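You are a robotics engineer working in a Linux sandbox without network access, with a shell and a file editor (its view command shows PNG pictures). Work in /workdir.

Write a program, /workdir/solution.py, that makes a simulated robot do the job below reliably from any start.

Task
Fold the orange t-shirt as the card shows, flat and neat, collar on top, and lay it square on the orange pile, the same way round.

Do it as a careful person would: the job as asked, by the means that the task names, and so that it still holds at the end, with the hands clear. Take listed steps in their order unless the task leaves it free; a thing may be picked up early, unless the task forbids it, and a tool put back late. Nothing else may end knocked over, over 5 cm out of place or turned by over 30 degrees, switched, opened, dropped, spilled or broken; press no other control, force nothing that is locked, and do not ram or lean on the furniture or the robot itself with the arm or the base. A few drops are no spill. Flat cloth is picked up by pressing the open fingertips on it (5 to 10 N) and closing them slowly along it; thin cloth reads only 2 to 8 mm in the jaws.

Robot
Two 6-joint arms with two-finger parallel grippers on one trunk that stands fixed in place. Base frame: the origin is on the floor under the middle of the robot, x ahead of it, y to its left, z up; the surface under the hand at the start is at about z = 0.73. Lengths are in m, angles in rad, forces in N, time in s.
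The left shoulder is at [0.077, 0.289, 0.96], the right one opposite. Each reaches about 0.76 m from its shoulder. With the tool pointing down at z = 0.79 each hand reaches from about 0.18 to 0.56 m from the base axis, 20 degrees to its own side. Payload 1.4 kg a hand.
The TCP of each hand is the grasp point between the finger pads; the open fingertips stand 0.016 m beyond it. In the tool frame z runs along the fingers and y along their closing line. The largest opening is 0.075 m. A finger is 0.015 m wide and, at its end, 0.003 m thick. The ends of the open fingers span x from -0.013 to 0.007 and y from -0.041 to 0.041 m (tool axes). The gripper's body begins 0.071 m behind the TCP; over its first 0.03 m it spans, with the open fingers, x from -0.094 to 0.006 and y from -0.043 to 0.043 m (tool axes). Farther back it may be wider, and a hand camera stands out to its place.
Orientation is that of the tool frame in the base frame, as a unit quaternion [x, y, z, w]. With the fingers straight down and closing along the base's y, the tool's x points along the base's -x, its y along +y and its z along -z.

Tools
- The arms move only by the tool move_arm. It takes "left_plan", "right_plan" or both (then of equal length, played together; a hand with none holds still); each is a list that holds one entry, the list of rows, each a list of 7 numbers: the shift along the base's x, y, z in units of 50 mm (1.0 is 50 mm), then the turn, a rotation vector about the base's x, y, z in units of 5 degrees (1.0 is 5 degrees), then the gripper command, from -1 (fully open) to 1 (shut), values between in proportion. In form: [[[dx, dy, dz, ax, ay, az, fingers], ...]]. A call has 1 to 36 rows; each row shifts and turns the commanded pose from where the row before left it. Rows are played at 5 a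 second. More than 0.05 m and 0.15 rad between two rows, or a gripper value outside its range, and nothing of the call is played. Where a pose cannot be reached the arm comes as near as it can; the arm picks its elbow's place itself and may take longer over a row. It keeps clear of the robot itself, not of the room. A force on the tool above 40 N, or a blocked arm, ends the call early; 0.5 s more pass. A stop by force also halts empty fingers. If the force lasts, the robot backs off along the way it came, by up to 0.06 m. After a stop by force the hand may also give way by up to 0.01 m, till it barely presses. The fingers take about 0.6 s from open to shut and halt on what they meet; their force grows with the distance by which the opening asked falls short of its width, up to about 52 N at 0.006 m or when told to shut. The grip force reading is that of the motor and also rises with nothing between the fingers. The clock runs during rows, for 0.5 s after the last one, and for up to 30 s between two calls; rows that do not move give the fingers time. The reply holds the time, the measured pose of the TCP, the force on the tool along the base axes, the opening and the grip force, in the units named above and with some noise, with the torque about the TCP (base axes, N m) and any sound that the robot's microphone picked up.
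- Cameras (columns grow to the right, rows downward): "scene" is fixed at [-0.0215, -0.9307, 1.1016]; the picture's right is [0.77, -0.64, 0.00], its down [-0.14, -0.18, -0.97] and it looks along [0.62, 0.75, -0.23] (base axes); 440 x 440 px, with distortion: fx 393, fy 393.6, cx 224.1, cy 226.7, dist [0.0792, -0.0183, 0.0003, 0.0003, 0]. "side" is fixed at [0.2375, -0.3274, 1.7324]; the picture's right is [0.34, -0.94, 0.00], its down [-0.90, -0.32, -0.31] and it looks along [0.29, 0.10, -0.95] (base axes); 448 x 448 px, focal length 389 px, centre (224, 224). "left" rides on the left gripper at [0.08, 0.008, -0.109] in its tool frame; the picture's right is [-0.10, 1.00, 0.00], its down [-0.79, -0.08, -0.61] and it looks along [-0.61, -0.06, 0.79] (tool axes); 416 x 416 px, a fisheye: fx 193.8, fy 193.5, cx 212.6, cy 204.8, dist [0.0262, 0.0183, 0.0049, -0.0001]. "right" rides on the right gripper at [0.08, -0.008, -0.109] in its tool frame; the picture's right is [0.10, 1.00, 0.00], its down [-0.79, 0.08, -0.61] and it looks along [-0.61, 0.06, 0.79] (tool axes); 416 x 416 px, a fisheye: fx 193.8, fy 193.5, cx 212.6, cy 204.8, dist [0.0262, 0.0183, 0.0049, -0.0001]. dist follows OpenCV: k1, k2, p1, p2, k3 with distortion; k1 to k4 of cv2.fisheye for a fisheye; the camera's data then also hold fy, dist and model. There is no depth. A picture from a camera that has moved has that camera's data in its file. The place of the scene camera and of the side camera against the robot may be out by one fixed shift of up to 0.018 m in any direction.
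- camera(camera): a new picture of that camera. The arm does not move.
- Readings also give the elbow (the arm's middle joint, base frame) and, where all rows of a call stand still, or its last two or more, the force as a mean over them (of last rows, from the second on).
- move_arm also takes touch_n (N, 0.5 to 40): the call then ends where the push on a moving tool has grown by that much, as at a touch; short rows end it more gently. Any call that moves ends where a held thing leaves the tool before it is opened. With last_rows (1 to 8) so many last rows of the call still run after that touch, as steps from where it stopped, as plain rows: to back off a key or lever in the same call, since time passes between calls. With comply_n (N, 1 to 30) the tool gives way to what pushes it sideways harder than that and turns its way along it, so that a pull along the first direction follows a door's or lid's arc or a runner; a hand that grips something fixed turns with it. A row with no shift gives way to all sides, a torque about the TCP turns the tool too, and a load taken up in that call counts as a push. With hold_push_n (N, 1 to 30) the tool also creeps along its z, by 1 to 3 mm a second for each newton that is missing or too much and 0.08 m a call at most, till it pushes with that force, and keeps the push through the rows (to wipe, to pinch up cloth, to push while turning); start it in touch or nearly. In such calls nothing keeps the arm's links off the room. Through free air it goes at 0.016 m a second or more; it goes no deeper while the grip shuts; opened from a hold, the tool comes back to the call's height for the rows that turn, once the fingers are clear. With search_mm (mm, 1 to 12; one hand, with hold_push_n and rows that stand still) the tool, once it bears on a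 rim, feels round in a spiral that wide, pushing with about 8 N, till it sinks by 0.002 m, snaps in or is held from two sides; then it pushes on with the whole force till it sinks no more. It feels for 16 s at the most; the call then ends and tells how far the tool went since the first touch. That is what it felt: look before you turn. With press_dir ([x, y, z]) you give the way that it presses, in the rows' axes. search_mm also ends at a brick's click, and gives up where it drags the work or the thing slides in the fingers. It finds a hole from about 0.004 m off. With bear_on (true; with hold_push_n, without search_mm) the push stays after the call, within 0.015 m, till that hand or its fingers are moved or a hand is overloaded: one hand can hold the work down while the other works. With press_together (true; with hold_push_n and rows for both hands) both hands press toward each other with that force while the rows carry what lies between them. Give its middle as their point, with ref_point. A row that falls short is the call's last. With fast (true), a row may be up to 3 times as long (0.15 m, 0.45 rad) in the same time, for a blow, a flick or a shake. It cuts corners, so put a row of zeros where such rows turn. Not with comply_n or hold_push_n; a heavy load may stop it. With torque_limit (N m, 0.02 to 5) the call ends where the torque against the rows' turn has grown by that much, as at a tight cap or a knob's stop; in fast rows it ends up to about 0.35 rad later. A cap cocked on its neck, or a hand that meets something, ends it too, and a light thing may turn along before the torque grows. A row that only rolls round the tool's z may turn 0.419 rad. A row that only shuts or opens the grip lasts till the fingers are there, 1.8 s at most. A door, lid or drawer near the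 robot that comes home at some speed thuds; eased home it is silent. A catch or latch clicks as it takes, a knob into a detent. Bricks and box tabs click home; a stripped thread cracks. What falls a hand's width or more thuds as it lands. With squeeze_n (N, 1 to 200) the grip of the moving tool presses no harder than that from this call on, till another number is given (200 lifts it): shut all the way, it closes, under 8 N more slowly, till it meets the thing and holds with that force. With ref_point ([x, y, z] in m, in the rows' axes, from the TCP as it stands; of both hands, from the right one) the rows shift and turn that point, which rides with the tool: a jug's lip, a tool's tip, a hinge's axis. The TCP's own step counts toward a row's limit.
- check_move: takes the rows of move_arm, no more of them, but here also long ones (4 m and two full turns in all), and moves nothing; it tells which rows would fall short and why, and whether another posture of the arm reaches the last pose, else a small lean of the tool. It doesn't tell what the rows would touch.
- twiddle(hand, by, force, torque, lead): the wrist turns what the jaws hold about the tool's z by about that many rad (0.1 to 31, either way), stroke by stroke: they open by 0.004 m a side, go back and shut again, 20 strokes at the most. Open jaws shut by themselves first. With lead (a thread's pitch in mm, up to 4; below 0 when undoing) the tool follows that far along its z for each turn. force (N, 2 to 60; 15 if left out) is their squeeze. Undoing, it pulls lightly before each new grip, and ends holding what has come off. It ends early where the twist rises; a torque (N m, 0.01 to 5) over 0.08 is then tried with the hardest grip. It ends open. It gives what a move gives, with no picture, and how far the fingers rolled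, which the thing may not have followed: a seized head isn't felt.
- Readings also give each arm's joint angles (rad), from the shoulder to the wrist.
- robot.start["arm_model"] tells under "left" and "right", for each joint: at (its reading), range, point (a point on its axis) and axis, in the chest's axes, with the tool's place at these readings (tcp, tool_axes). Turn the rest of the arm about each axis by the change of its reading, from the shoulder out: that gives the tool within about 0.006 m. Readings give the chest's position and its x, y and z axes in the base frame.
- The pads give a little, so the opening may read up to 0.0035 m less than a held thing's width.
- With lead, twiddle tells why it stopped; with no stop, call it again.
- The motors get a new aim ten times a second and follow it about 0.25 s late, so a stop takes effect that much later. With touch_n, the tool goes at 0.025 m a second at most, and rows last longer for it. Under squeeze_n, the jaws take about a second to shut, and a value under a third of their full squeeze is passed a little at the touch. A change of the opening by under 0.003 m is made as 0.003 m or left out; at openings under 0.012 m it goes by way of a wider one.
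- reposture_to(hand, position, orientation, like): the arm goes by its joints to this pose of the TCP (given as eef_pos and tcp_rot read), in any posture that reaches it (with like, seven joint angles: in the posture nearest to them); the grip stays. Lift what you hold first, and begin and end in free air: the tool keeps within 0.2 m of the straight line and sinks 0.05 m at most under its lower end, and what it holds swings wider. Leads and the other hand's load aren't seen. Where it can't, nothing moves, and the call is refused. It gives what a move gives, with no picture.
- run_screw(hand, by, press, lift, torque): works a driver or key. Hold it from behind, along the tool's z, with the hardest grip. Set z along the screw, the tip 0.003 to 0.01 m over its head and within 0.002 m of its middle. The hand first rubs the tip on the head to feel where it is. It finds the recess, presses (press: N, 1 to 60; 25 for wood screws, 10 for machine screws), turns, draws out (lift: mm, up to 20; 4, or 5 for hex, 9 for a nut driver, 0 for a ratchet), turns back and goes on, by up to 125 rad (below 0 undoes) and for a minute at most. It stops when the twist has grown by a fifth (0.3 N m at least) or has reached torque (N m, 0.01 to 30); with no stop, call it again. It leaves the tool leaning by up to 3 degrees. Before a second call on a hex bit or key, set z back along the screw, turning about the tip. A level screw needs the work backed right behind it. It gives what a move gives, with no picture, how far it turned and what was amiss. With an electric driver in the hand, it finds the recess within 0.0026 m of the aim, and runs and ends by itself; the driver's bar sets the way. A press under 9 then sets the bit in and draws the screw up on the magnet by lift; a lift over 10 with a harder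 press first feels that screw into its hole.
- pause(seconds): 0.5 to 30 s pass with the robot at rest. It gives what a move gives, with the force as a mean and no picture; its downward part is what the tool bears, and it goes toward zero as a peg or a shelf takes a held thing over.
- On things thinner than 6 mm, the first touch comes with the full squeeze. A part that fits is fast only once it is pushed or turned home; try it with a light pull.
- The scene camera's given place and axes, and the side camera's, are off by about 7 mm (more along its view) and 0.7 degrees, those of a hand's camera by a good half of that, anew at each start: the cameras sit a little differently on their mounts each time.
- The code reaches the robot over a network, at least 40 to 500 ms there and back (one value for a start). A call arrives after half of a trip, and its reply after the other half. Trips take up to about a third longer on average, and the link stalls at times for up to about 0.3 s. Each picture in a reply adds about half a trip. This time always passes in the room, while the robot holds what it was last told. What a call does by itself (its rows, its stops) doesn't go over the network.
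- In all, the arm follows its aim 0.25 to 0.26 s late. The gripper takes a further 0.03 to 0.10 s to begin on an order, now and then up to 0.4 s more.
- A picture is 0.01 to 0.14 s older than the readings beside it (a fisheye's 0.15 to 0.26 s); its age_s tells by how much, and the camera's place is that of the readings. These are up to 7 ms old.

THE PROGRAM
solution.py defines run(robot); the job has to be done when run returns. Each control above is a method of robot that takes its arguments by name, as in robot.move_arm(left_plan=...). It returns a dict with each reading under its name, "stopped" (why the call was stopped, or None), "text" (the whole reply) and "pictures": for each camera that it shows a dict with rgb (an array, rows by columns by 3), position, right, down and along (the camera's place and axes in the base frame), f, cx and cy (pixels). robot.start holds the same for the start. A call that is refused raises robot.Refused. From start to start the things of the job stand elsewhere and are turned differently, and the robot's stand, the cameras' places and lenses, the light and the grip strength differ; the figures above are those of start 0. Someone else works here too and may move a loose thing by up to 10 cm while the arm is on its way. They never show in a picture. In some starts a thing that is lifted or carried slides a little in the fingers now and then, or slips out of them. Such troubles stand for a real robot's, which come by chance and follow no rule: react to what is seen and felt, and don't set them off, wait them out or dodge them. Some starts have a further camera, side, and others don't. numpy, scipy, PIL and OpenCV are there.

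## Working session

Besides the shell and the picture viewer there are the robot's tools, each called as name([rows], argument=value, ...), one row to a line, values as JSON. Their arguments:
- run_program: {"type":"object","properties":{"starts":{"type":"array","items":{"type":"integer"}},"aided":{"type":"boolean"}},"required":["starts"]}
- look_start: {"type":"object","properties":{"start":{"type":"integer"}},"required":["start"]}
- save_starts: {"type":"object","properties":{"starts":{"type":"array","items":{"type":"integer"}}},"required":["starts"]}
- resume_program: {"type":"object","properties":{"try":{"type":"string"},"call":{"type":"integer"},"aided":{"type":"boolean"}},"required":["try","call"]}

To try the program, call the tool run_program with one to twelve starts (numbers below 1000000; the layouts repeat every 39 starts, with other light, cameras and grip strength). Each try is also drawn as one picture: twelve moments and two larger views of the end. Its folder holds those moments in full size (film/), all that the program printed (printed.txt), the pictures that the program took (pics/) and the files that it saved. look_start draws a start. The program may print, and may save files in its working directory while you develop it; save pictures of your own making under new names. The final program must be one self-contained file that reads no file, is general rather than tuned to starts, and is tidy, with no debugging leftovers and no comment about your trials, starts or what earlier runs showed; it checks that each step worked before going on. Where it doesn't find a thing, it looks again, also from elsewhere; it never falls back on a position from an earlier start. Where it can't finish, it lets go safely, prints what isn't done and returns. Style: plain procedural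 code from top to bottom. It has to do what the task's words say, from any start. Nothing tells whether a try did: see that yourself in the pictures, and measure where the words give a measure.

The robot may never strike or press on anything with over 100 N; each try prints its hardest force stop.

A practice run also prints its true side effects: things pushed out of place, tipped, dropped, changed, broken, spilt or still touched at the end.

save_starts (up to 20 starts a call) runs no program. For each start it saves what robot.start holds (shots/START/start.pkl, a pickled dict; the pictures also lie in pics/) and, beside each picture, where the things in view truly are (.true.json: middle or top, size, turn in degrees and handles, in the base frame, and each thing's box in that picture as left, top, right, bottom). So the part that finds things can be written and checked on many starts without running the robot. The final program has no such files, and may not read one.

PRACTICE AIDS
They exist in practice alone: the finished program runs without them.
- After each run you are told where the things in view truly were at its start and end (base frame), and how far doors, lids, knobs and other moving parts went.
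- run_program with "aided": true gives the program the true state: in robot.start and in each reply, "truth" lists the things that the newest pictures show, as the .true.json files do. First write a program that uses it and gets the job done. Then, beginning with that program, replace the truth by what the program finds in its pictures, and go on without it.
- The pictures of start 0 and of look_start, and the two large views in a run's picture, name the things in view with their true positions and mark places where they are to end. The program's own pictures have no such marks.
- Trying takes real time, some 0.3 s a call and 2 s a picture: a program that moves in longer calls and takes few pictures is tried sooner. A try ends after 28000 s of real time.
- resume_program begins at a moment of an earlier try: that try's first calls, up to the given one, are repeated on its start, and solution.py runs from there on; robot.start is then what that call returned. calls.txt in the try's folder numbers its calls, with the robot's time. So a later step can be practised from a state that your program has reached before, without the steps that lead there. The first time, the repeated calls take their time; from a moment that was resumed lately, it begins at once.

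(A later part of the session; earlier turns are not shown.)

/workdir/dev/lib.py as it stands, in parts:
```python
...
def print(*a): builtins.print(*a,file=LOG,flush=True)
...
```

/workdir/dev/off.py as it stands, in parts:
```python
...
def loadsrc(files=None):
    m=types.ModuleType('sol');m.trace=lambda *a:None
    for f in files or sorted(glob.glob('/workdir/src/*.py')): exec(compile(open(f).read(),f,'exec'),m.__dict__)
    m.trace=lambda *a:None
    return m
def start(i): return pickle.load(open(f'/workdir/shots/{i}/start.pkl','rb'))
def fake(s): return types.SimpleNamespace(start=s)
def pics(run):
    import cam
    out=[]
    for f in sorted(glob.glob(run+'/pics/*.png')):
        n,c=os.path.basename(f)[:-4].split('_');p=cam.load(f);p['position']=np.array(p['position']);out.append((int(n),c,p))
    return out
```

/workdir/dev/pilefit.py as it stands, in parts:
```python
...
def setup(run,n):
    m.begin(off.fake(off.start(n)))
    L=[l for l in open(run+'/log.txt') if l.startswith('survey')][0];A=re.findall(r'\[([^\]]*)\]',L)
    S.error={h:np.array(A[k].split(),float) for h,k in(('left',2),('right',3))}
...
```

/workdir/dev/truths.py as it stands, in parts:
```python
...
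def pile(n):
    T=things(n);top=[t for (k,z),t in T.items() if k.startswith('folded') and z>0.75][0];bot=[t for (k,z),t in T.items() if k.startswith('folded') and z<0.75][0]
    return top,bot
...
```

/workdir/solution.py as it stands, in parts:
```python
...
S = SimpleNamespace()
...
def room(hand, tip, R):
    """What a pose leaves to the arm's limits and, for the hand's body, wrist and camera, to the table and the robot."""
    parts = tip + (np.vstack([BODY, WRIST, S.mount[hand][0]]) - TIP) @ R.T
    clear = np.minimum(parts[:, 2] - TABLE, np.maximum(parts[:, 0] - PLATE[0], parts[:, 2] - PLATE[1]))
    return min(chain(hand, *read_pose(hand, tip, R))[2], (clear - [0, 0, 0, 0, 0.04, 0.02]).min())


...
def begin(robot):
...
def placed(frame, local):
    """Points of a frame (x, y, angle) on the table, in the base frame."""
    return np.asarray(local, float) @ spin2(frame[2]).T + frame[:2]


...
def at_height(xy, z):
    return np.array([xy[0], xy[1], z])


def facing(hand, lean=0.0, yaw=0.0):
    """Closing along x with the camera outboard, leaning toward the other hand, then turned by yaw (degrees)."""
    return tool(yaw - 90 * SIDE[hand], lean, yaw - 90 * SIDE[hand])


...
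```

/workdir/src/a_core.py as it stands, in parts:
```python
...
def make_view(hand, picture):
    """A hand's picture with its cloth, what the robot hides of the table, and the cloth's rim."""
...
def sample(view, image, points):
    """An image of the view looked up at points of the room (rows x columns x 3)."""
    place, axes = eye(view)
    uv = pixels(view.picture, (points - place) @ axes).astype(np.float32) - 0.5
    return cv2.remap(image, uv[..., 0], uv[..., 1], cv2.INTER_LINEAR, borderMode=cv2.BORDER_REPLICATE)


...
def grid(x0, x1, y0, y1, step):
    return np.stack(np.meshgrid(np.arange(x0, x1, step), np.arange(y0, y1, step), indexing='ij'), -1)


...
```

View /tmp/a.png

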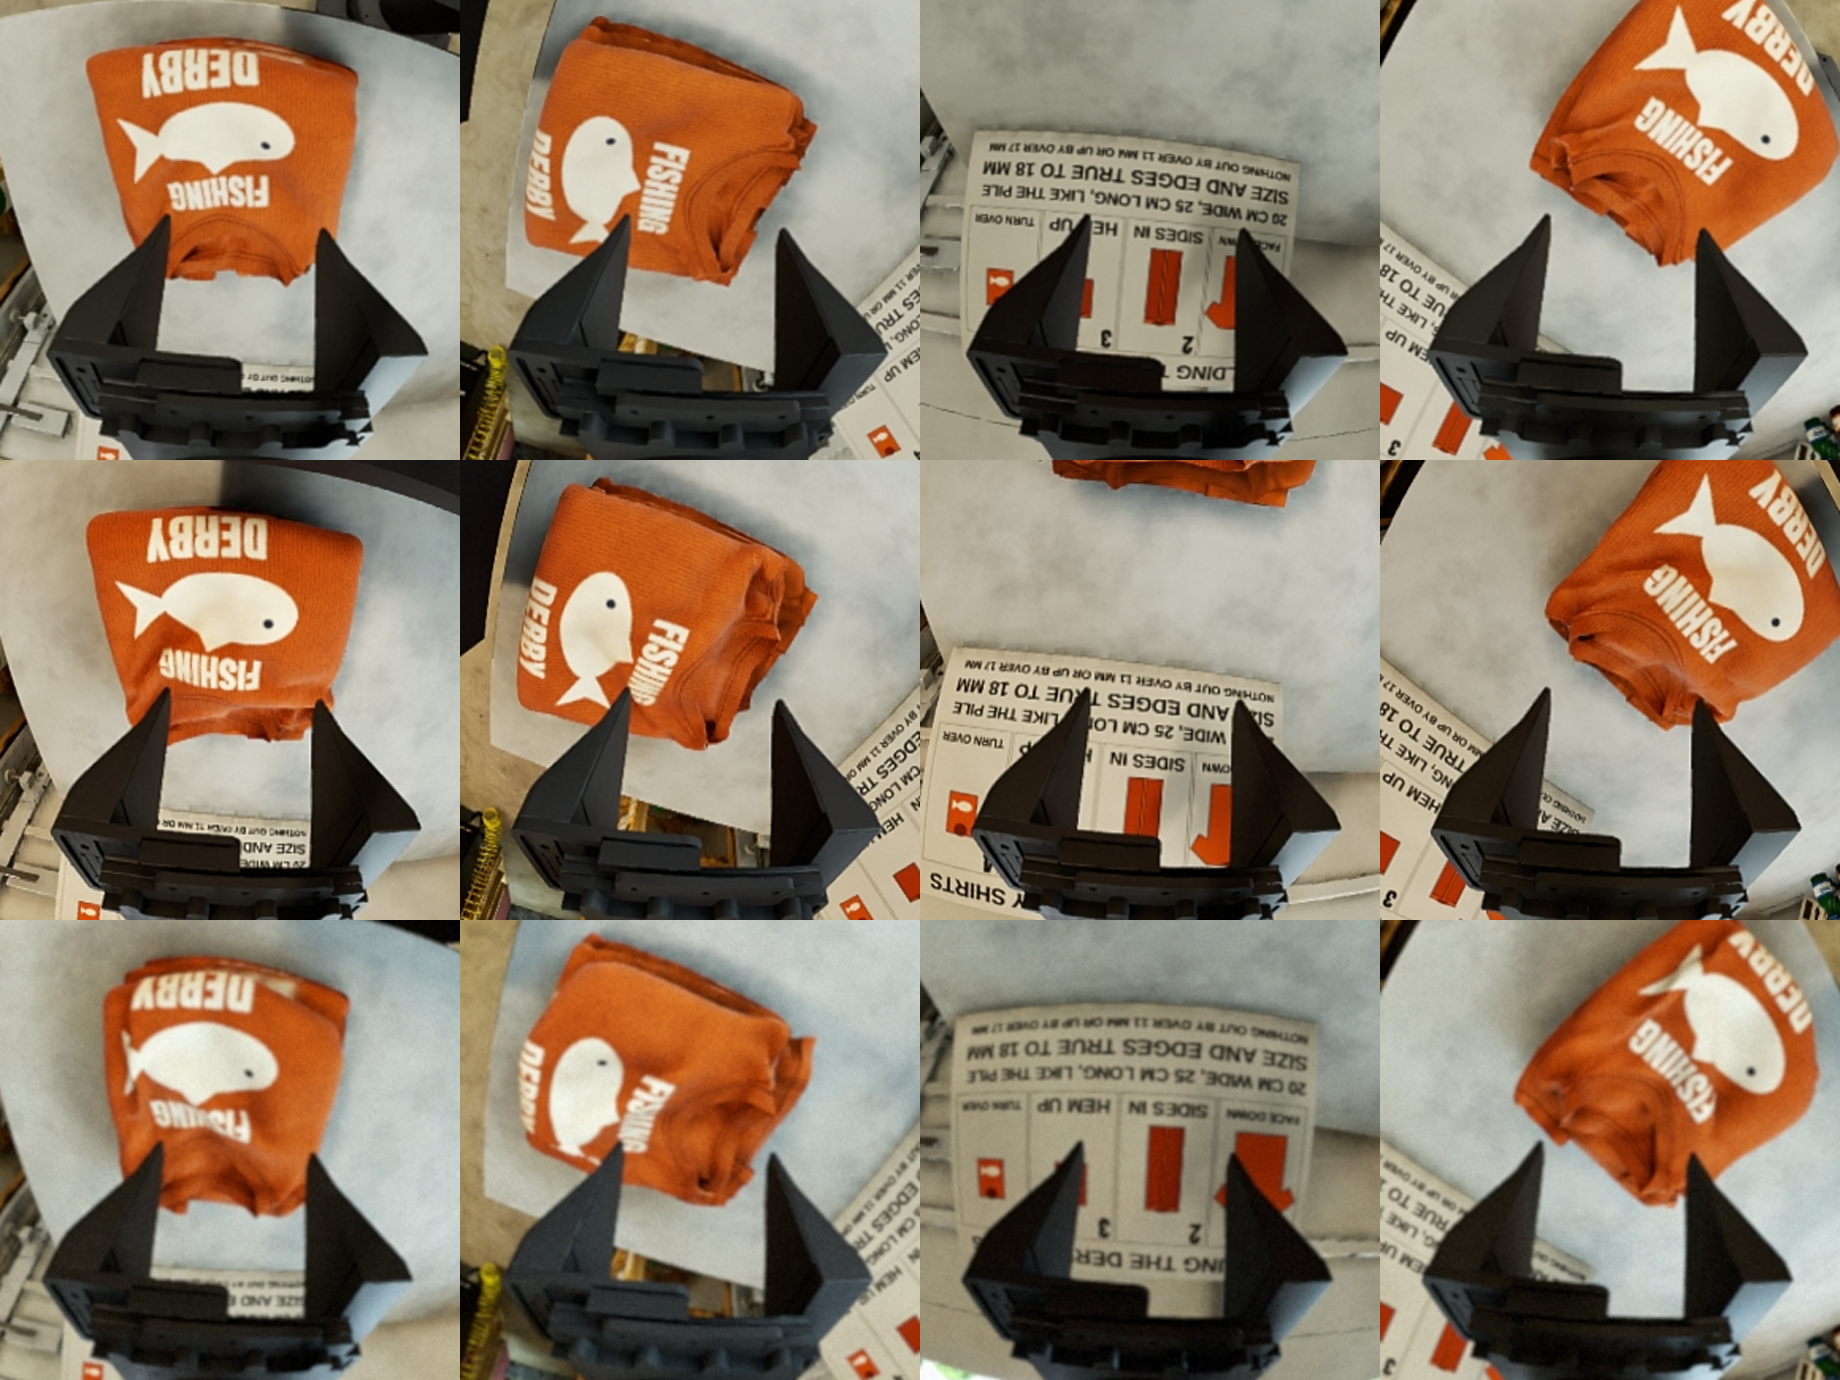

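```bash
cd /workdir && grep -n "" runs/013_start12/calls.txt | awk -F'[ ]+' 'NR>108 && NR<126' | cut -c1-330; for n in 0 8 10 11 15 16 19; do echo $n; grep -B1 -A3 "^DOWN" runs/013_start$n/log.txt | tail -5 | cut -c1-200 | grep -v DOWN; done
```

```text
109:109 232.9 s camera
110:110 236.8 s move_arm
111:111 237.1 s camera
112:112 240.1 s move_arm
113:113 240.3 s camera
114:114 240.9 s camera
0
  t=206.1 w=1450 l [ 0.275  -0.0313  0.7339] err[-3  2 -3] F[-4  5 17] w0.0500 r [ 0.3462 -0.1798  0.7368] err[-2 -1  0] F[ 0  0 12] w0.0494 
  t=214.2 w=1585 l [ 0.2793 -0.0349  0.7333] err[ 1 -2 -4] F[-1  1 10] w0.0084 r [ 0.3503 -0.1771  0.737 ] err[2 1 0] F[-1  0 11] w0.0089 
PINCH [('left', [1.0, -2.0, -4.0], 0.0084, 5.1), ('right', [2.0, 1.0, 0.0], 0.0089, 8.1)]
  t=216.2 w=1620 l [ 0.2807 -0.0348  0.7512] err[1 0 0] F[ 0  1 -2] w0.0035 r [ 0.35   -0.1766  0.7542] err[ 0  0 -1] F[ 0 -1 -2] w0.0049 
8
  t=213.7 w=1466 l [ 0.2965 -0.0121  0.7384] err[ 4 -4  1] F[-3  3 12] w0.0500 r [ 0.3433 -0.1619  0.7381] err[-1  0  1] F[-2 -2 12] w0.0500 
  t=231.1 w=1740 l [ 0.3033 -0.0144  0.7386] err[11 -6  2] F[-1  2  9] w0.0041 r [ 0.3547 -0.1587  0.7379] err[11  3  1] F[ 0  0 11] w0.0088 
PINCH [('left', [11.0, -6.0, 2.0], 0.0041, 55.3), ('right', [11.0, 3.0, 1.0], 0.0088, 10.6)]
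  t=233.6 w=1765 l [ 0.303  -0.011   0.7536] err[ 0  3 -3] F[-1  0 -2] w0.0041 r [ 0.355  -0.159   0.7548] err[ 0  0 -1] F[-1  0 -2] w0.0049 
10
  t=185.7 w=1372 l [ 0.2918 -0.0437  0.7344] err[ 3  0 -3] F[-1  1 10] w0.0500 r [ 0.3504 -0.1699  0.7378] err[1 0 1] F[-1 -2 11] w0.0500 
  t=193.1 w=1497 l [ 0.2987 -0.0438  0.7347] err[10  0 -2] F[-1  1  9] w0.0025 r [ 0.3568 -0.166   0.7376] err[7 4 1] F[-1  0 10] w0.0058 
PINCH [('left', [10.0, -0.0, -2.0], 0.0025, 32.6), ('right', [7.0, 4.0, 1.0], 0.0058, 39.6)]
  t=194.9 w=1535 l [ 0.3001 -0.0447  0.7535] err[ 1 -1  1] F[ 0  0 -3] w0.0025 r [ 0.3572 -0.165   0.7556] err[0 1 0] F[ 0  0 -3] w0.0054 
11
  t=202.0 w=1420 l [0.2879 0.0189 0.736 ] err[ 3 -1 -1] F[-3  1 11] w0.0398 r [ 0.344  -0.1316  0.7366] err[-1 -2  0] F[-4 -2 11] w0.0398 
  t=204.5 w=1464 l [0.2927 0.018  0.736 ] err[ 8 -2 -1] F[-2  2 10] w0.0037 r [ 0.3507 -0.1286  0.7365] err[6 1 0] F[-1  0 10] w0.0048 
PINCH [('left', [8.0, -2.0, -1.0], 0.0037, 54.4), ('right', [6.0, 1.0, -0.0], 0.0048, 54.0)]
  t=206.4 w=1507 l [0.2921 0.0188 0.7531] err[-1  1 -1] F[ 0  0 -3] w0.0037 r [ 0.3512 -0.1263  0.7552] err[1 2 1] F[-1  0 -3] w0.0048 
15
  t=172.4 w=1265 l [ 0.2839 -0.034   0.7395] err[ 6 -6  3] F[-4  3 13] w0.0400 r [ 0.3336 -0.1793  0.7366] err[-3 -1  0] F[ 0 -2 13] w0.0397 
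  t=180.2 w=1363 l [ 0.2917 -0.034   0.7399] err[14 -6  3] F[-1  2 10] w0.0019 r [ 0.3403 -0.1756  0.7362] err[ 4  2 -1] F[-1 -1 12] w0.0070 
PINCH [('left', [14.0, -6.0, 3.0], 0.0019, 51.5), ('right', [4.0, 2.0, -1.0], 0.007, 10.3)]
  t=182.0 w=1390 l [ 0.291  -0.0347  0.7555] err[-1 -1 -2] F[-1  1 -4] w0.0019 r [ 0.3418 -0.1755  0.7549] err[1 0 1] F[ 0  0 -3] w0.0035 
16
  t=200.6 w=1305 l [ 0.2898 -0.0239  0.7334] err[-3  0 -4] F[-4  3 16] w0.0600 r [ 0.3544 -0.1736  0.7372] err[-2 -1  0] F[-4 -1 13] w0.0600 
  t=208.9 w=1451 l [ 0.3011 -0.0249  0.7357] err[ 8 -1 -1] F[-2  2  9] w0.0045 r [ 0.3651 -0.1682  0.7388] err[9 5 2] F[-1  0 11] w0.0074 
PINCH [('left', [8.0, -1.0, -1.0], 0.0045, 59.9), ('right', [9.0, 5.0, 2.0], 0.0074, 31.3)]
  t=211.1 w=1500 l [ 0.3036 -0.025   0.7542] err[3 0 1] F[ 0  0 -3] w0.0045 r [ 0.3657 -0.1671  0.7575] err[1 1 1] F[ 0  0 -2] w0.0067 
19
  t=202.5 w=1279 l [ 0.2941 -0.0199  0.7388] err[  5 -12   2] F[-2  3 13] w0.0588 r [ 0.3319 -0.1648  0.7382] err[-2 -1  1] F[-2 -1 12] w0.0588 
  t=210.7 w=1392 l [ 0.2965 -0.0197  0.737 ] err[  8 -11   0] F[-1  1  9] w0.0067 r [ 0.3442 -0.1606  0.7382] err[10  3  1] F[-2 -2 11] w0.0048 
PINCH [('left', [8.0, -11.0, -0.0], 0.0067, 21.0), ('right', [10.0, 3.0, 1.0], 0.0048, 54.0)]
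  t=212.7 w=1423 l [ 0.2988 -0.0207  0.7551] err[ 2 -1  0] F[ 0  0 -3] w0.0061 r [ 0.3453 -0.1592  0.7565] err[1 1 0] F[ 1  0 -3] w0.0046 
```

```bash
cd /workdir && python3 dev/tl.py 013 carry laid end | grep -A3 -E "^(0|8|10|11|12|16|19) " ; cat dev/truths.py dev/off.py | head -40; cat > /tmp/reach.py <<'E'
import sys;sys.path.insert(0,'/workdir/dev')
from off import *
import truths,types
m=types.ModuleType('sol');import os;os.makedirs('/tmp/dry_start0',exist_ok=True);os.chdir('/tmp/dry_start0');exec(compile(open('/workdir/solution.py').read(),'solution.py','exec'),m.__dict__)
for n in range(20):
    r=types.SimpleNamespace(start=start(n));m.begin(r);m.S.error={h:m.ERROR_MEAN for h in m.HANDS}
    tp=truths.pile(n)[0];T=np.r_[tp['centre'][:2],np.radians(tp['yaw']+90)];a=np.degrees(T[2])
    out=[]
    for u,v,z in((0.077,0.08,0.797),(0.077,0.06,0.797),(0.11,0.08,0.797),(-0.128,0.08,0.99)):
        tip=m.at_height(m.placed(T,[u,v]),z)
        best=max((min(m.room('left',tip,m.facing('left',l,a+mo)),0.02)-l*1e-6-mo*1e-6,l,mo) for l in range(30,88,3) for mo in(0,10,20,30,40))
        out.append('d%.3f room %.3f l%d m%d'%(np.linalg.norm(tip[:2]-m.S.base['left'][:2]),*best))
    print(n,np.round(T[:2],3),round(a),' | '.join(out))
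E
python3 /tmp/reach.py
```

```text
0 O xe 0.695 HW 0.1015 hem 0.03 -0.014 final -0.01 0.05 0.02 0.021
    carry corn [[-118,-122,36],[-72,69,29],[-132,100,218],[-131,-121,36]] own [[-131,35,228],[-142,-22,228],[-133,52,125],[-106,-47,154]] neck [-148, 9, 226] top 1.013
    laid corn [[-108,-126,6],[77,-106,10],[69,89,16],[-99,75,23]] own [[62,32,39],[73,-29,48],[-11,49,19],[1,-41,10]] neck [47, 3, 38] top 0.82
    end corn [[-109,-127,15],[113,-97,11],[99,80,10],[-101,75,21]] own [[91,30,18],[103,-20,19],[-13,49,20],[1,-41,10]] neck [90, 1, 20] top 0.819
--
8 O xe 0.68 HW 0.1015 hem 0.03 -0.014 final 0.003 0.05 0.0 0.021
    carry corn [[-129,-107,232],[-45,-110,54],[-60,58,72],[-204,10,200]] own [[-134,63,218],[-149,-43,210],[-152,33,142],[-128,17,140]] neck [-178, -42, 202] top 1.019
    laid corn [[-80,-131,7],[61,-106,16],[55,90,13],[-96,73,17]] own [[42,57,25],[60,-40,45],[-7,37,44],[-14,16,30]] neck [19, -54, 51] top 0.845
    end corn [[-81,-131,6],[101,-94,14],[82,79,21],[-99,73,16]] own [[46,62,28],[70,-35,39],[-9,39,44],[-15,17,30]] neck [30, -51, 56] top 0.844
--
10 O xe 0.68 HW 0.1015 hem 0.045 -0.018 final 0.003 0.05 0.02 0.021
    carry corn [[-147,-75,46],[-82,-99,25],[-54,89,10],[-126,136,221]] own [[-87,-93,16],[-78,1,211],[-121,106,147],[-106,30,121]] neck [-130, 52, 220] top 1.011
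    laid corn [[-104,-81,34],[70,-41,10],[60,129,19],[-99,109,9]] own [[-68,-102,2],[82,-6,3],[4,98,13],[-2,47,1]] neck [48, 40, 29] top 0.821
    end corn [[-106,-81,31],[100,-32,5],[74,133,-8],[-101,109,8]] own [[-68,-102,2],[81,-4,2],[1,99,14],[-1,47,1]] neck [60, 35, 28] top 0.822
11 O xe 0.68 HW 0.1015 hem 0.03 -0.014 final 0.003 0.04 0.02 0.021
    carry corn [[-153,-74,227],[-64,-112,47],[-76,80,48],[-129,96,223]] own [[-138,57,231],[-149,-27,229],[-133,55,149],[-104,-34,114]] neck [-150, 4, 233] top 1.021
    laid corn [[-86,-127,4],[84,-101,11],[65,87,27],[-107,70,11]] own [[57,46,43],[48,-34,48],[3,45,23],[-22,-38,9]] neck [44, -5, 49] top 0.826
    end corn [[-86,-126,11],[135,-80,10],[120,84,15],[-102,72,15]] own [[114,33,13],[124,-21,20],[14,46,23],[-20,-38,9]] neck [105, 0, 10] top 0.82
12 O xe 0.68 HW 0.1015 hem 0.045 -0.018 final -0.01 0.05 0.0 0.021
    carry corn [[-122,-118,37],[-96,-118,37],[-81,86,26],[-133,97,193]] own [[-111,26,219],[-112,-28,223],[-131,51,150],[-122,-24,154]] neck [-140, -3, 222] top 1.015
    laid corn [[-114,-117,10],[71,-106,12],[64,98,10],[-102,93,17]] own [[49,-20,4],[81,-30,33],[19,48,24],[11,-20,23]] neck [52, -7, 32] top 0.817
    end corn [[-116,-116,4],[94,-98,10],[71,101,5],[-107,93,13]] own [[49,-20,6],[78,-18,7],[13,50,27],[9,-20,23]] neck [95, -9, 5] top 0.816
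--
16 O xe 0.68 HW 0.1015 hem 0.03 -0.006 final -0.005 0.06 0.02 0.021
    carry corn [[-74,-98,56],[-61,65,59],[-125,101,211],[-143,-86,228]] own [[-132,71,234],[-157,-49,236],[-133,58,156],[-106,-35,173]] neck [-144, -11, 225] top 1.035
    laid corn [[64,-105,13],[61,83,11],[-80,80,7],[-94,-99,15]] own [[40,64,47],[14,-52,33],[4,54,27],[12,-31,7]] neck [28, -15, 35] top 0.843
    end corn [[-95,-98,16],[128,-95,-7],[103,107,11],[-84,76,21]] own [[115,68,23],[128,-32,18],[4,59,29],[12,-31,7]] neck [98, -6, 9] top 0.819
19 O xe 0.68 HW 0.1015 hem 0.03 -0.006 final -0.005 0.06 0.0 0.021
    carry corn [[-126,-111,209],[-79,-122,34],[-79,77,59],[-134,100,180]] own [[-122,41,237],[-102,-53,228],[-124,46,164],[-106,0,141]] neck [-137, -12, 233] top 1.022
    laid corn [[-98,-123,12],[73,-98,18],[41,106,10],[-97,88,15]] own [[55,45,47],[70,-53,32],[13,51,15],[-13,6,14]] neck [38, -10, 35] top 0.828
    end corn [[-97,-124,23],[95,-98,6],[107,73,14],[-99,88,13]] own [[102,38,19],[89,-37,10],[12,51,17],[-14,6,14]] neck [51, -9, 29] top 0.819
import json,glob,numpy as np
def things(n):
    best={}
    for g in sorted(glob.glob(f'/workdir/shots/{n%39}/pics/*.true.json')):
        for t in json.load(open(g))['things']:
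            best.setdefault((t['name'],round(t['centre'][2],2)),t)
    return best
def pile(n):
    T=things(n);top=[t for (k,z),t in T.items() if k.startswith('folded') and z>0.75][0];bot=[t for (k,z),t in T.items() if k.startswith('folded') and z<0.75][0]
    return top,bot
def shirt(n):
    t=[t for (k,z),t in things(n).items() if k=='orange t-shirt'][0];return t['corners'][0][0],t['centre'][1]
if __name__=='__main__':
    for n in range(20):
        a,b=pile(n);print(n,shirt(n),a['centre'],a['yaw'],a['size'],'| lower',np.round(np.subtract(b['centre'],a['centre']),3)[:2],b['yaw']-a['yaw'])
"""offline access to the solution's functions"""
import sys,os,glob,pickle,json,types,numpy as np,cv2
np.set_printoptions(precision=4,suppress=True,linewidth=220)
sys.path.insert(0,'/workdir/dev')
def loadsrc(files=None):
    m=types.ModuleType('sol');m.trace=lambda *a:None
    for f in files or sorted(glob.glob('/workdir/src/*.py')): exec(compile(open(f).read(),f,'exec'),m.__dict__)
    m.trace=lambda *a:None
    return m
def start(i): return pickle.load(open(f'/workdir/shots/{i}/start.pkl','rb'))
def fake(s): return types.SimpleNamespace(start=s)
def pics(run):
    import cam
    out=[]
    for f in sorted(glob.glob(run+'/pics/*.png')):
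        n,c=os.path.basename(f)[:-4].split('_');p=cam.load(f);p['position']=np.array(p['position']);out.append((int(n),c,p))
    return out
0 [ 0.345 -0.417] 2 d0.729 room 0.020 l66 m20 | d0.747 room 0.015 l69 m30 | d0.745 room 0.017 l69 m30 | d0.660 room 0.020 l60 m0
1 [ 0.351 -0.454] 21 d0.732 room 0.020 l66 m0 | d0.752 room 0.013 l72 m0 | d0.737 room 0.020 l69 m0 | d0.739 room 0.020 l78 m0
2 [ 0.327 -0.324] 7 d0.631 room 0.020 l42 m0 | d0.649 room 0.020 l45 m0 | d0.645 room 0.020 l45 m0 | d0.575 room 0.020 l42 m0
3 [ 0.372 -0.257] -5 d0.625 room 0.020 l48 m0 | d0.640 room 0.020 l51 m0 | d0.649 room 0.020 l57 m0 | d0.504 room 0.020 l30 m0
4 [ 0.333 -0.378] -15 d0.722 room 0.020 l69 m20 | d0.736 room 0.020 l69 m40 | d0.746 room 0.015 l69 m40 | d0.593 room 0.020 l51 m0
5 [ 0.33  -0.358] 9 d0.658 room 0.020 l48 m0 | d0.677 room 0.020 l51 m0 | d0.671 room 0.020 l51 m0 | d0.613 room 0.020 l48 m0
6 [ 0.336 -0.402] -9 d0.732 room 0.020 l66 m30 | d0.748 room 0.014 l69 m40 | d0.753 room 0.011 l72 m40 | d0.624 room 0.020 l54 m0
7 [ 0.369 -0.349] -1 d0.689 room 0.020 l63 m0 | d0.706 room 0.020 l63 m10 | d0.709 room 0.020 l66 m10 | d0.595 room 0.020 l48 m0
8 [ 0.394 -0.347] 15 d0.673 room 0.020 l51 m0 | d0.692 room 0.020 l57 m0 | d0.685 room 0.020 l54 m0 | d0.632 room 0.020 l51 m0
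9 [ 0.391 -0.419] 13 d0.735 room 0.020 l69 m10 | d0.753 room 0.013 l72 m20 | d0.746 room 0.016 l69 m20 | d0.696 room 0.020 l66 m0
10 [ 0.381 -0.475] 8 d0.786 room -0.008 l78 m20 | d0.805 room -0.021 l84 m20 | d0.799 room -0.017 l84 m20 | d0.737 room 0.020 l78 m0
11 [ 0.449 -0.318] 12 d0.689 room 0.020 l60 m0 | d0.707 room 0.020 l66 m0 | d0.705 room 0.020 l66 m0 | d0.618 room 0.020 l51 m0
12 [ 0.317 -0.372] 1 d0.678 room 0.020 l57 m0 | d0.696 room 0.020 l60 m0 | d0.694 room 0.020 l63 m0 | d0.608 room 0.020 l48 m0
13 [ 0.383 -0.364] 14 d0.682 room 0.020 l54 m0 | d0.701 room 0.020 l60 m0 | d0.694 room 0.020 l57 m0 | d0.643 room 0.020 l54 m0
14 [ 0.33  -0.386] 15 d0.672 room 0.020 l48 m0 | d0.691 room 0.020 l54 m0 | d0.680 room 0.020 l51 m0 | d0.654 room 0.020 l57 m0
15 [ 0.317 -0.371] 5 d0.670 room 0.020 l51 m0 | d0.688 room 0.020 l57 m0 | d0.684 room 0.020 l57 m0 | d0.615 room 0.020 l48 m0
16 [ 0.37  -0.428] -1 d0.757 room 0.011 l72 m30 | d0.774 room 0.000 l75 m30 | d0.775 room -0.001 l75 m30 | d0.671 room 0.020 l63 m0
17 [ 0.316 -0.436] -1 d0.738 room 0.020 l69 m20 | d0.755 room 0.012 l72 m30 | d0.754 room 0.013 l72 m30 | d0.667 room 0.020 l60 m0
18 [ 0.317 -0.431] 2 d0.728 room 0.020 l66 m10 | d0.746 room 0.015 l69 m20 | d0.743 room 0.019 l69 m30 | d0.667 room 0.020 l60 m0
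19 [ 0.347 -0.402] -1 d0.722 room 0.020 l69 m10 | d0.740 room 0.020 l69 m30 | d0.740 room 0.020 l69 m30 | d0.640 room 0.020 l54 m0
```

```bash
cd /workdir && cat dev/cam.py | head -20; cat > dev/stereo.py <<'E'
"""height map of the packet from the last hand views of a run"""
import sys,re;sys.path.insert(0,'/workdir/dev')
from off import *
import truths
def load(d):
    n=int(d.split('start')[1]);m=loadsrc()
    st=start(n%39) if not os.path.exists(f'/workdir/shots/{n}') else start(n)
    m.begin(fake(st))
    if os.path.exists(d+'/state.pkl'):
        s=pickle.load(open(d+'/state.pkl','rb'));m.S.error=s['error'];m.S.mount=s['mount'];m.S.base=s['base'];m.S.middle=s['middle']
    else:
        l=[l for l in open(d+'/log.txt') if l.startswith('survey')][-1];A=[np.array(x.split(),float) for x in re.findall(r'\[([^\]]*)\]',l)]
        m.S.error={'left':A[-2],'right':A[-1]}
    return m,n
def heights(m,V,frame,res=0.002,zs=np.arange(0.726,0.85,0.002),r=(0.16,0.15),win=3.0):
    uv=m.grid(-r[0],r[0],-r[1],r[1],res)[::-1,::-1];xy=m.placed(frame,uv.reshape(-1,2)).reshape(uv.shape)
    G=[]
    for v in V:
        g=np.log(v.picture['rgb'].astype(np.float32)+12);G.append(g)
    C=[];COL=[]
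    for z in zs:
        P=np.concatenate([xy,np.full(xy.shape[:2]+(1,),z)],-1)
        I=np.array([m.sample(v,g,P) for v,g in zip(V,G)]);ok=np.array([m.sample(v,v.hidden.astype(np.float32),P)<0.1 for v in V])
        I0=I;I=np.array([i-0.85*cv2.GaussianBlur(i,(0,0),8) for i in I])
        w=ok[...,None].astype(np.float32);n=w.sum(0);mu=(I*w).sum(0)/np.maximum(n,1)
        dv=(np.minimum(np.abs(I-mu),0.15)*w).sum(0).mean(-1)/np.maximum(n[...,0]-0.7,0.3);dv[n[...,0]<2]=0.05
        C.append(cv2.GaussianBlur(dv.astype(np.float32),(0,0),win/2));COL.append(np.exp((I0*w).sum(0)/np.maximum(n,1))-12)
    C=np.array(C).transpose(1,2,0);A=np.zeros_like(C);p1,p2=0.002,0.05;k=np.arange(len(zs));pen=np.minimum(p1*np.abs(k[:,None]-k[None])**1.3,p2).astype(np.float32)
    for tr in(0,1):
        for fl in(1,-1):
            c=(C.transpose(1,0,2) if tr else C)[::fl];L=c.copy()
            for i in range(1,len(c)): prev=L[i-1]-L[i-1].min(-1,keepdims=True);L[i]=c[i]+(prev[:,:,None]+pen).min(1)
            L=L[::fl];A+=L.transpose(1,0,2) if tr else L
    K=A.argmin(-1);col=np.take_along_axis(np.array(COL),K[None,...,None],0)[0]
    return uv,cv2.medianBlur(zs[K].astype(np.float32),3),np.clip(col,0,255).astype(np.uint8)
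def draw(uv,Z,col,z0,label,size=450):
    h=cv2.applyColorMap(np.clip((Z-z0)/0.06*255,0,255).astype(np.uint8),cv2.COLORMAP_TURBO);out=[]
    for im in(col[...,::-1],h):
        s=size/im.shape[1];im=cv2.resize(im,None,fx=s,fy=s,interpolation=cv2.INTER_CUBIC);res=(uv[0,0,0]-uv[1,0,0])/s
        px=lambda u,v:(int((uv[0,0,1]-v)/res+s/2),int((uv[0,0,0]-u)/res+s/2))
        cv2.rectangle(im,px(0.122,0.1075),px(-0.122,-0.1075),(255,255,255),1);out.append(im)
    cv2.putText(out[0],label,(5,18),0,0.55,(0,0,0),4);cv2.putText(out[0],label,(5,18),0,0.55,(0,255,255),1);return out
if __name__=='__main__':
    ims=[]
    for n in sys.argv[3:]:
        d=f'/workdir/runs/{sys.argv[1]}_start{n}';m,n=load(d);t=truths.pile(n)[0];fr=np.r_[t['centre'][:2],np.radians(t['yaw']+90)]
        V=[m.make_view(c,p) for k,c,p in pics(d) if c in m.HANDS][-int(sys.argv[2]):]
        ims.append(np.vstack(draw(*heights(m,V,fr),0.771,str(n))))
    cv2.imwrite('/tmp/a.png',np.hstack(ims))
E
time python3 dev/stereo.py 013 4 0 12 16 11
```

```text
import numpy as np,cv2,json,pickle,glob
def project(c,P):
    P=np.asarray(P,float)
    A=np.array([c['right'],c['down'],c['along']]);d=(P-np.array(c['position']))@A.T
    x,y,z=d[...,0],d[...,1],d[...,2]
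    fx=c['f'];fy=c.get('fy',fx)
    if c.get('model')=='fisheye':
        r=np.hypot(x,y)+1e-12;t=np.arctan2(r,z);k=c['dist'];t2=t*t
        s=t*(1+t2*(k[0]+t2*(k[1]+t2*(k[2]+t2*k[3]))))/r;u,v=x*s,y*s
    else:
        z=np.maximum(z,1e-3);u,v=x/z,y/z
        if 'dist' in c:
            k1,k2,p1,p2,k3=c['dist'];r2=np.minimum(u*u+v*v,1.5);s=1+r2*(k1+r2*(k2+r2*k3))
            u,v=u*s+2*p1*u*v+p2*(r2+2*u*u),v*s+p1*(r2+2*v*v)+2*p2*u*v
    return np.stack([fx*u+c['cx'],fy*v+c['cy']],-1)
def top(c,z=0.732,x=(0.0,1.0),y=(-0.8,0.7),res=0.002,grid=True):
    xs=np.arange(x[1],x[0],-res);ys=np.arange(y[1],y[0],-res)
    X,Y=np.meshgrid(xs,ys,indexing='ij')
    uv=project(c,np.stack([X,Y,np.full_like(X,z)],-1)).astype(np.float32)
    im=cv2.remap(c['rgb'],uv[...,0]-0.5,uv[...,1]-0.5,cv2.INTER_CUBIC)
real	0m8.909s
user	0m8.869s
sys	0m0.218s
```

View /tmp/a.png

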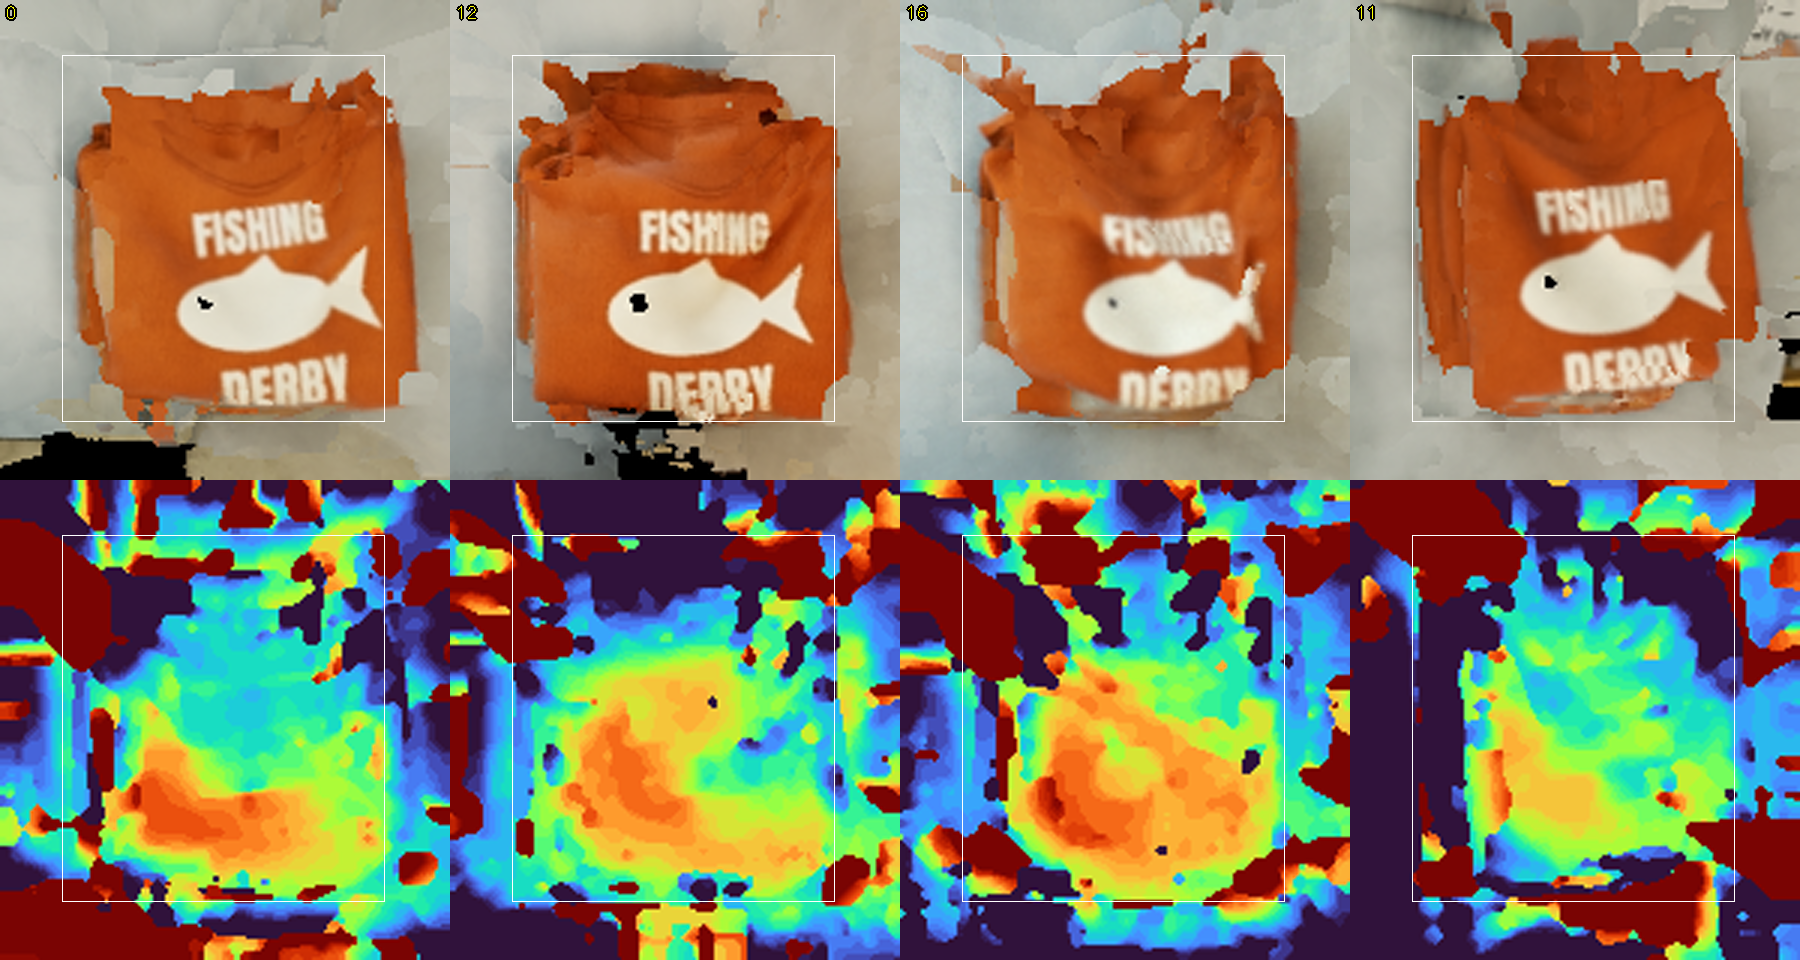

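```bash
cd /workdir && cat > /tmp/t.py <<'E'
import sys;sys.path.insert(0,'/workdir/dev')
from stereo import *
d='/workdir/runs/013_start0';m,n=load(d);t=truths.pile(n)[0];fr=np.r_[t['centre'][:2],np.radians(t['yaw']+90)]
P=[(k,c,p) for k,c,p in pics(d) if c in m.HANDS];print([(k,c[0]) for k,c,p in P])
V=[m.make_view(c,p) for k,c,p in P]
ims=[]
ims.append(np.vstack(draw(*heights(m,V[:16],np.array([0.224+0.484-0.115,-0.05,0]),zs=np.arange(0.726,0.76,0.002)),0.73,'flat')))
ims.append(np.vstack(draw(*heights(m,V[-7:-5]+V[1:16:2],fr,zs=np.arange(0.74,0.79,0.002)),0.73,'pile')))
ims.append(np.vstack(draw(*heights(m,V[-4:],fr),0.771,'end')))
cv2.imwrite('/tmp/a.png',np.hstack(ims))
E
python3 /tmp/t.py; python3 dev/tl.py 013 flipped sides strip packet round | sed 's/corn.*neck//' | paste - - - - - - | cut -c1-260
```

```text
[(0, 'l'), (0, 'r'), (2, 'l'), (3, 'r'), (6, 'l'), (7, 'r'), (9, 'l'), (10, 'r'), (13, 'l'), (14, 'r'), (16, 'l'), (17, 'r'), (20, 'l'), (21, 'r'), (23, 'l'), (24, 'r'), (27, 'l'), (28, 'r'), (38, 'l'), (39, 'r'), (52, 'l'), (53, 'r'), (65, 'l'), (66, 'r'), (75, 'l'), (76, 'r'), (89, 'l'), (90, 'r'), (104, 'l'), (106, 'r'), (110, 'r'), (113, 'r'), (123, 'r'), (130, 'r'), (133, 'r'), (135, 'r'), (137, 'r')]
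0 O xe 0.695 HW 0.1015 hem 0.03 -0.014 final -0.01 0.05 0.02 0.021	    flipped  [601, -181, 732] top 0.755	    sides  [600, -178, 732] top 0.758	    strip  [714, -16, 732] top 0.756	    packet  [732, -11, 732] top 0.774	    round  [288, -105, 735] top 0.771
1 F xe 0.695 HW 0.097 hem 0.045 -0.018 final -0.015 0.05 0 0.018	    flipped  [609, -179, 732] top 0.758	    sides  [620, -175, 732] top 0.761	    strip  [714, -34, 732] top 0.762	    packet  [734, -32, 732] top 0.777	    round  [261, -107, 738] top 0.766
3 F xe 0.695 HW 0.093 hem 0.03 -0.006 final -0.015 0.05 0 0.018	    flipped  [615, -53, 732] top 0.759	    sides  [650, -47, 732] top 0.768	    strip  [714, 52, 732] top 0.767	    packet  [727, 57, 731] top 0.771	    round  [270, 9, 732] top 0.766
8 O xe 0.68 HW 0.1015 hem 0.03 -0.014 final 0.003 0.05 0.0 0.021	    flipped  [595, -78, 732] top 0.756	    sides  [596, -76, 732] top 0.771	    strip  [706, 49, 732] top 0.772	    packet  [718, 54, 732] top 0.78	    round  [292, -104, 746] top 0.779
9 F xe 0.695 HW 0.093 hem 0.03 -0.014 final -0.015 0.05 0 0.012	    flipped  [614, -132, 732] top 0.76	    sides  [613, -129, 732] top 0.762	    strip  [708, -12, 732] top 0.76	    packet  [726, -11, 732] top 0.775	    round  [259, -90, 732] top 0.769
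10 O xe 0.68 HW 0.1015 hem 0.045 -0.018 final 0.003 0.05 0.02 0.021	    flipped  [600, -237, 732] top 0.753	    sides  [600, -234, 732] top 0.753	    strip  [720, -34, 732] top 0.753	    packet  [744, -26, 732] top 0.777	    round  [284, -106, 736] top 0.777
11 O xe 0.68 HW 0.1015 hem 0.03 -0.014 final 0.003 0.04 0.02 0.021	    flipped  [596, -47, 732] top 0.754	    sides  [595, -42, 732] top 0.769	    strip  [714, 57, 732] top 0.769	    packet  [735, 58, 732] top 0.771	    round  [283, -52, 732] top 0.767
12 O xe 0.68 HW 0.1015 hem 0.045 -0.018 final -0.01 0.05 0.0 0.021	    flipped  [593, -131, 732] top 0.757	    sides  [590, -127, 732] top 0.762	    strip  [713, -8, 732] top 0.766	    packet  [729, -7, 732] top 0.773	    round  [293, -120, 732] top 0.773
14 F xe 0.695 HW 0.097 hem 0.03 -0.006 final -0.015 0.05 0 0.012	    flipped  [617, -134, 732] top 0.76	    sides  [618, -132, 732] top 0.76	    strip  [707, -10, 732] top 0.76	    packet  [726, -7, 732] top 0.773	    round  [268, -107, 740] top 0.77
15 O xe 0.695 HW 0.1015 hem 0.045 -0.018 final 0.003 0.04 0.0 0.021	    flipped  [604, -129, 732] top 0.752	    sides  [609, -126, 732] top 0.752	    strip  [718, -14, 732] top 0.752	    packet  [738, -14, 732] top 0.774	    round  [281, -106, 735] top 0.771
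16 O xe 0.68 HW 0.1015 hem 0.03 -0.006 final -0.005 0.06 0.02 0.021	    flipped  [612, -177, 738] top 0.755	    sides  [605, -173, 739] top 0.755	    strip  [713, 3, 737] top 0.754	    packet  [729, 7, 739] top 0.779	    round  [302, -111, 732] top 0.769
19 O xe 0.68 HW 0.1015 hem 0.03 -0.006 final -0.005 0.06 0.0 0.021	    flipped  [595, -131, 732] top 0.756	    sides  [600, -130, 732] top 0.772	    strip  [708, 4, 732] top 0.771	    packet  [724, 1, 732] top 0.773	    round  [285, -101, 733] top 0.772
```

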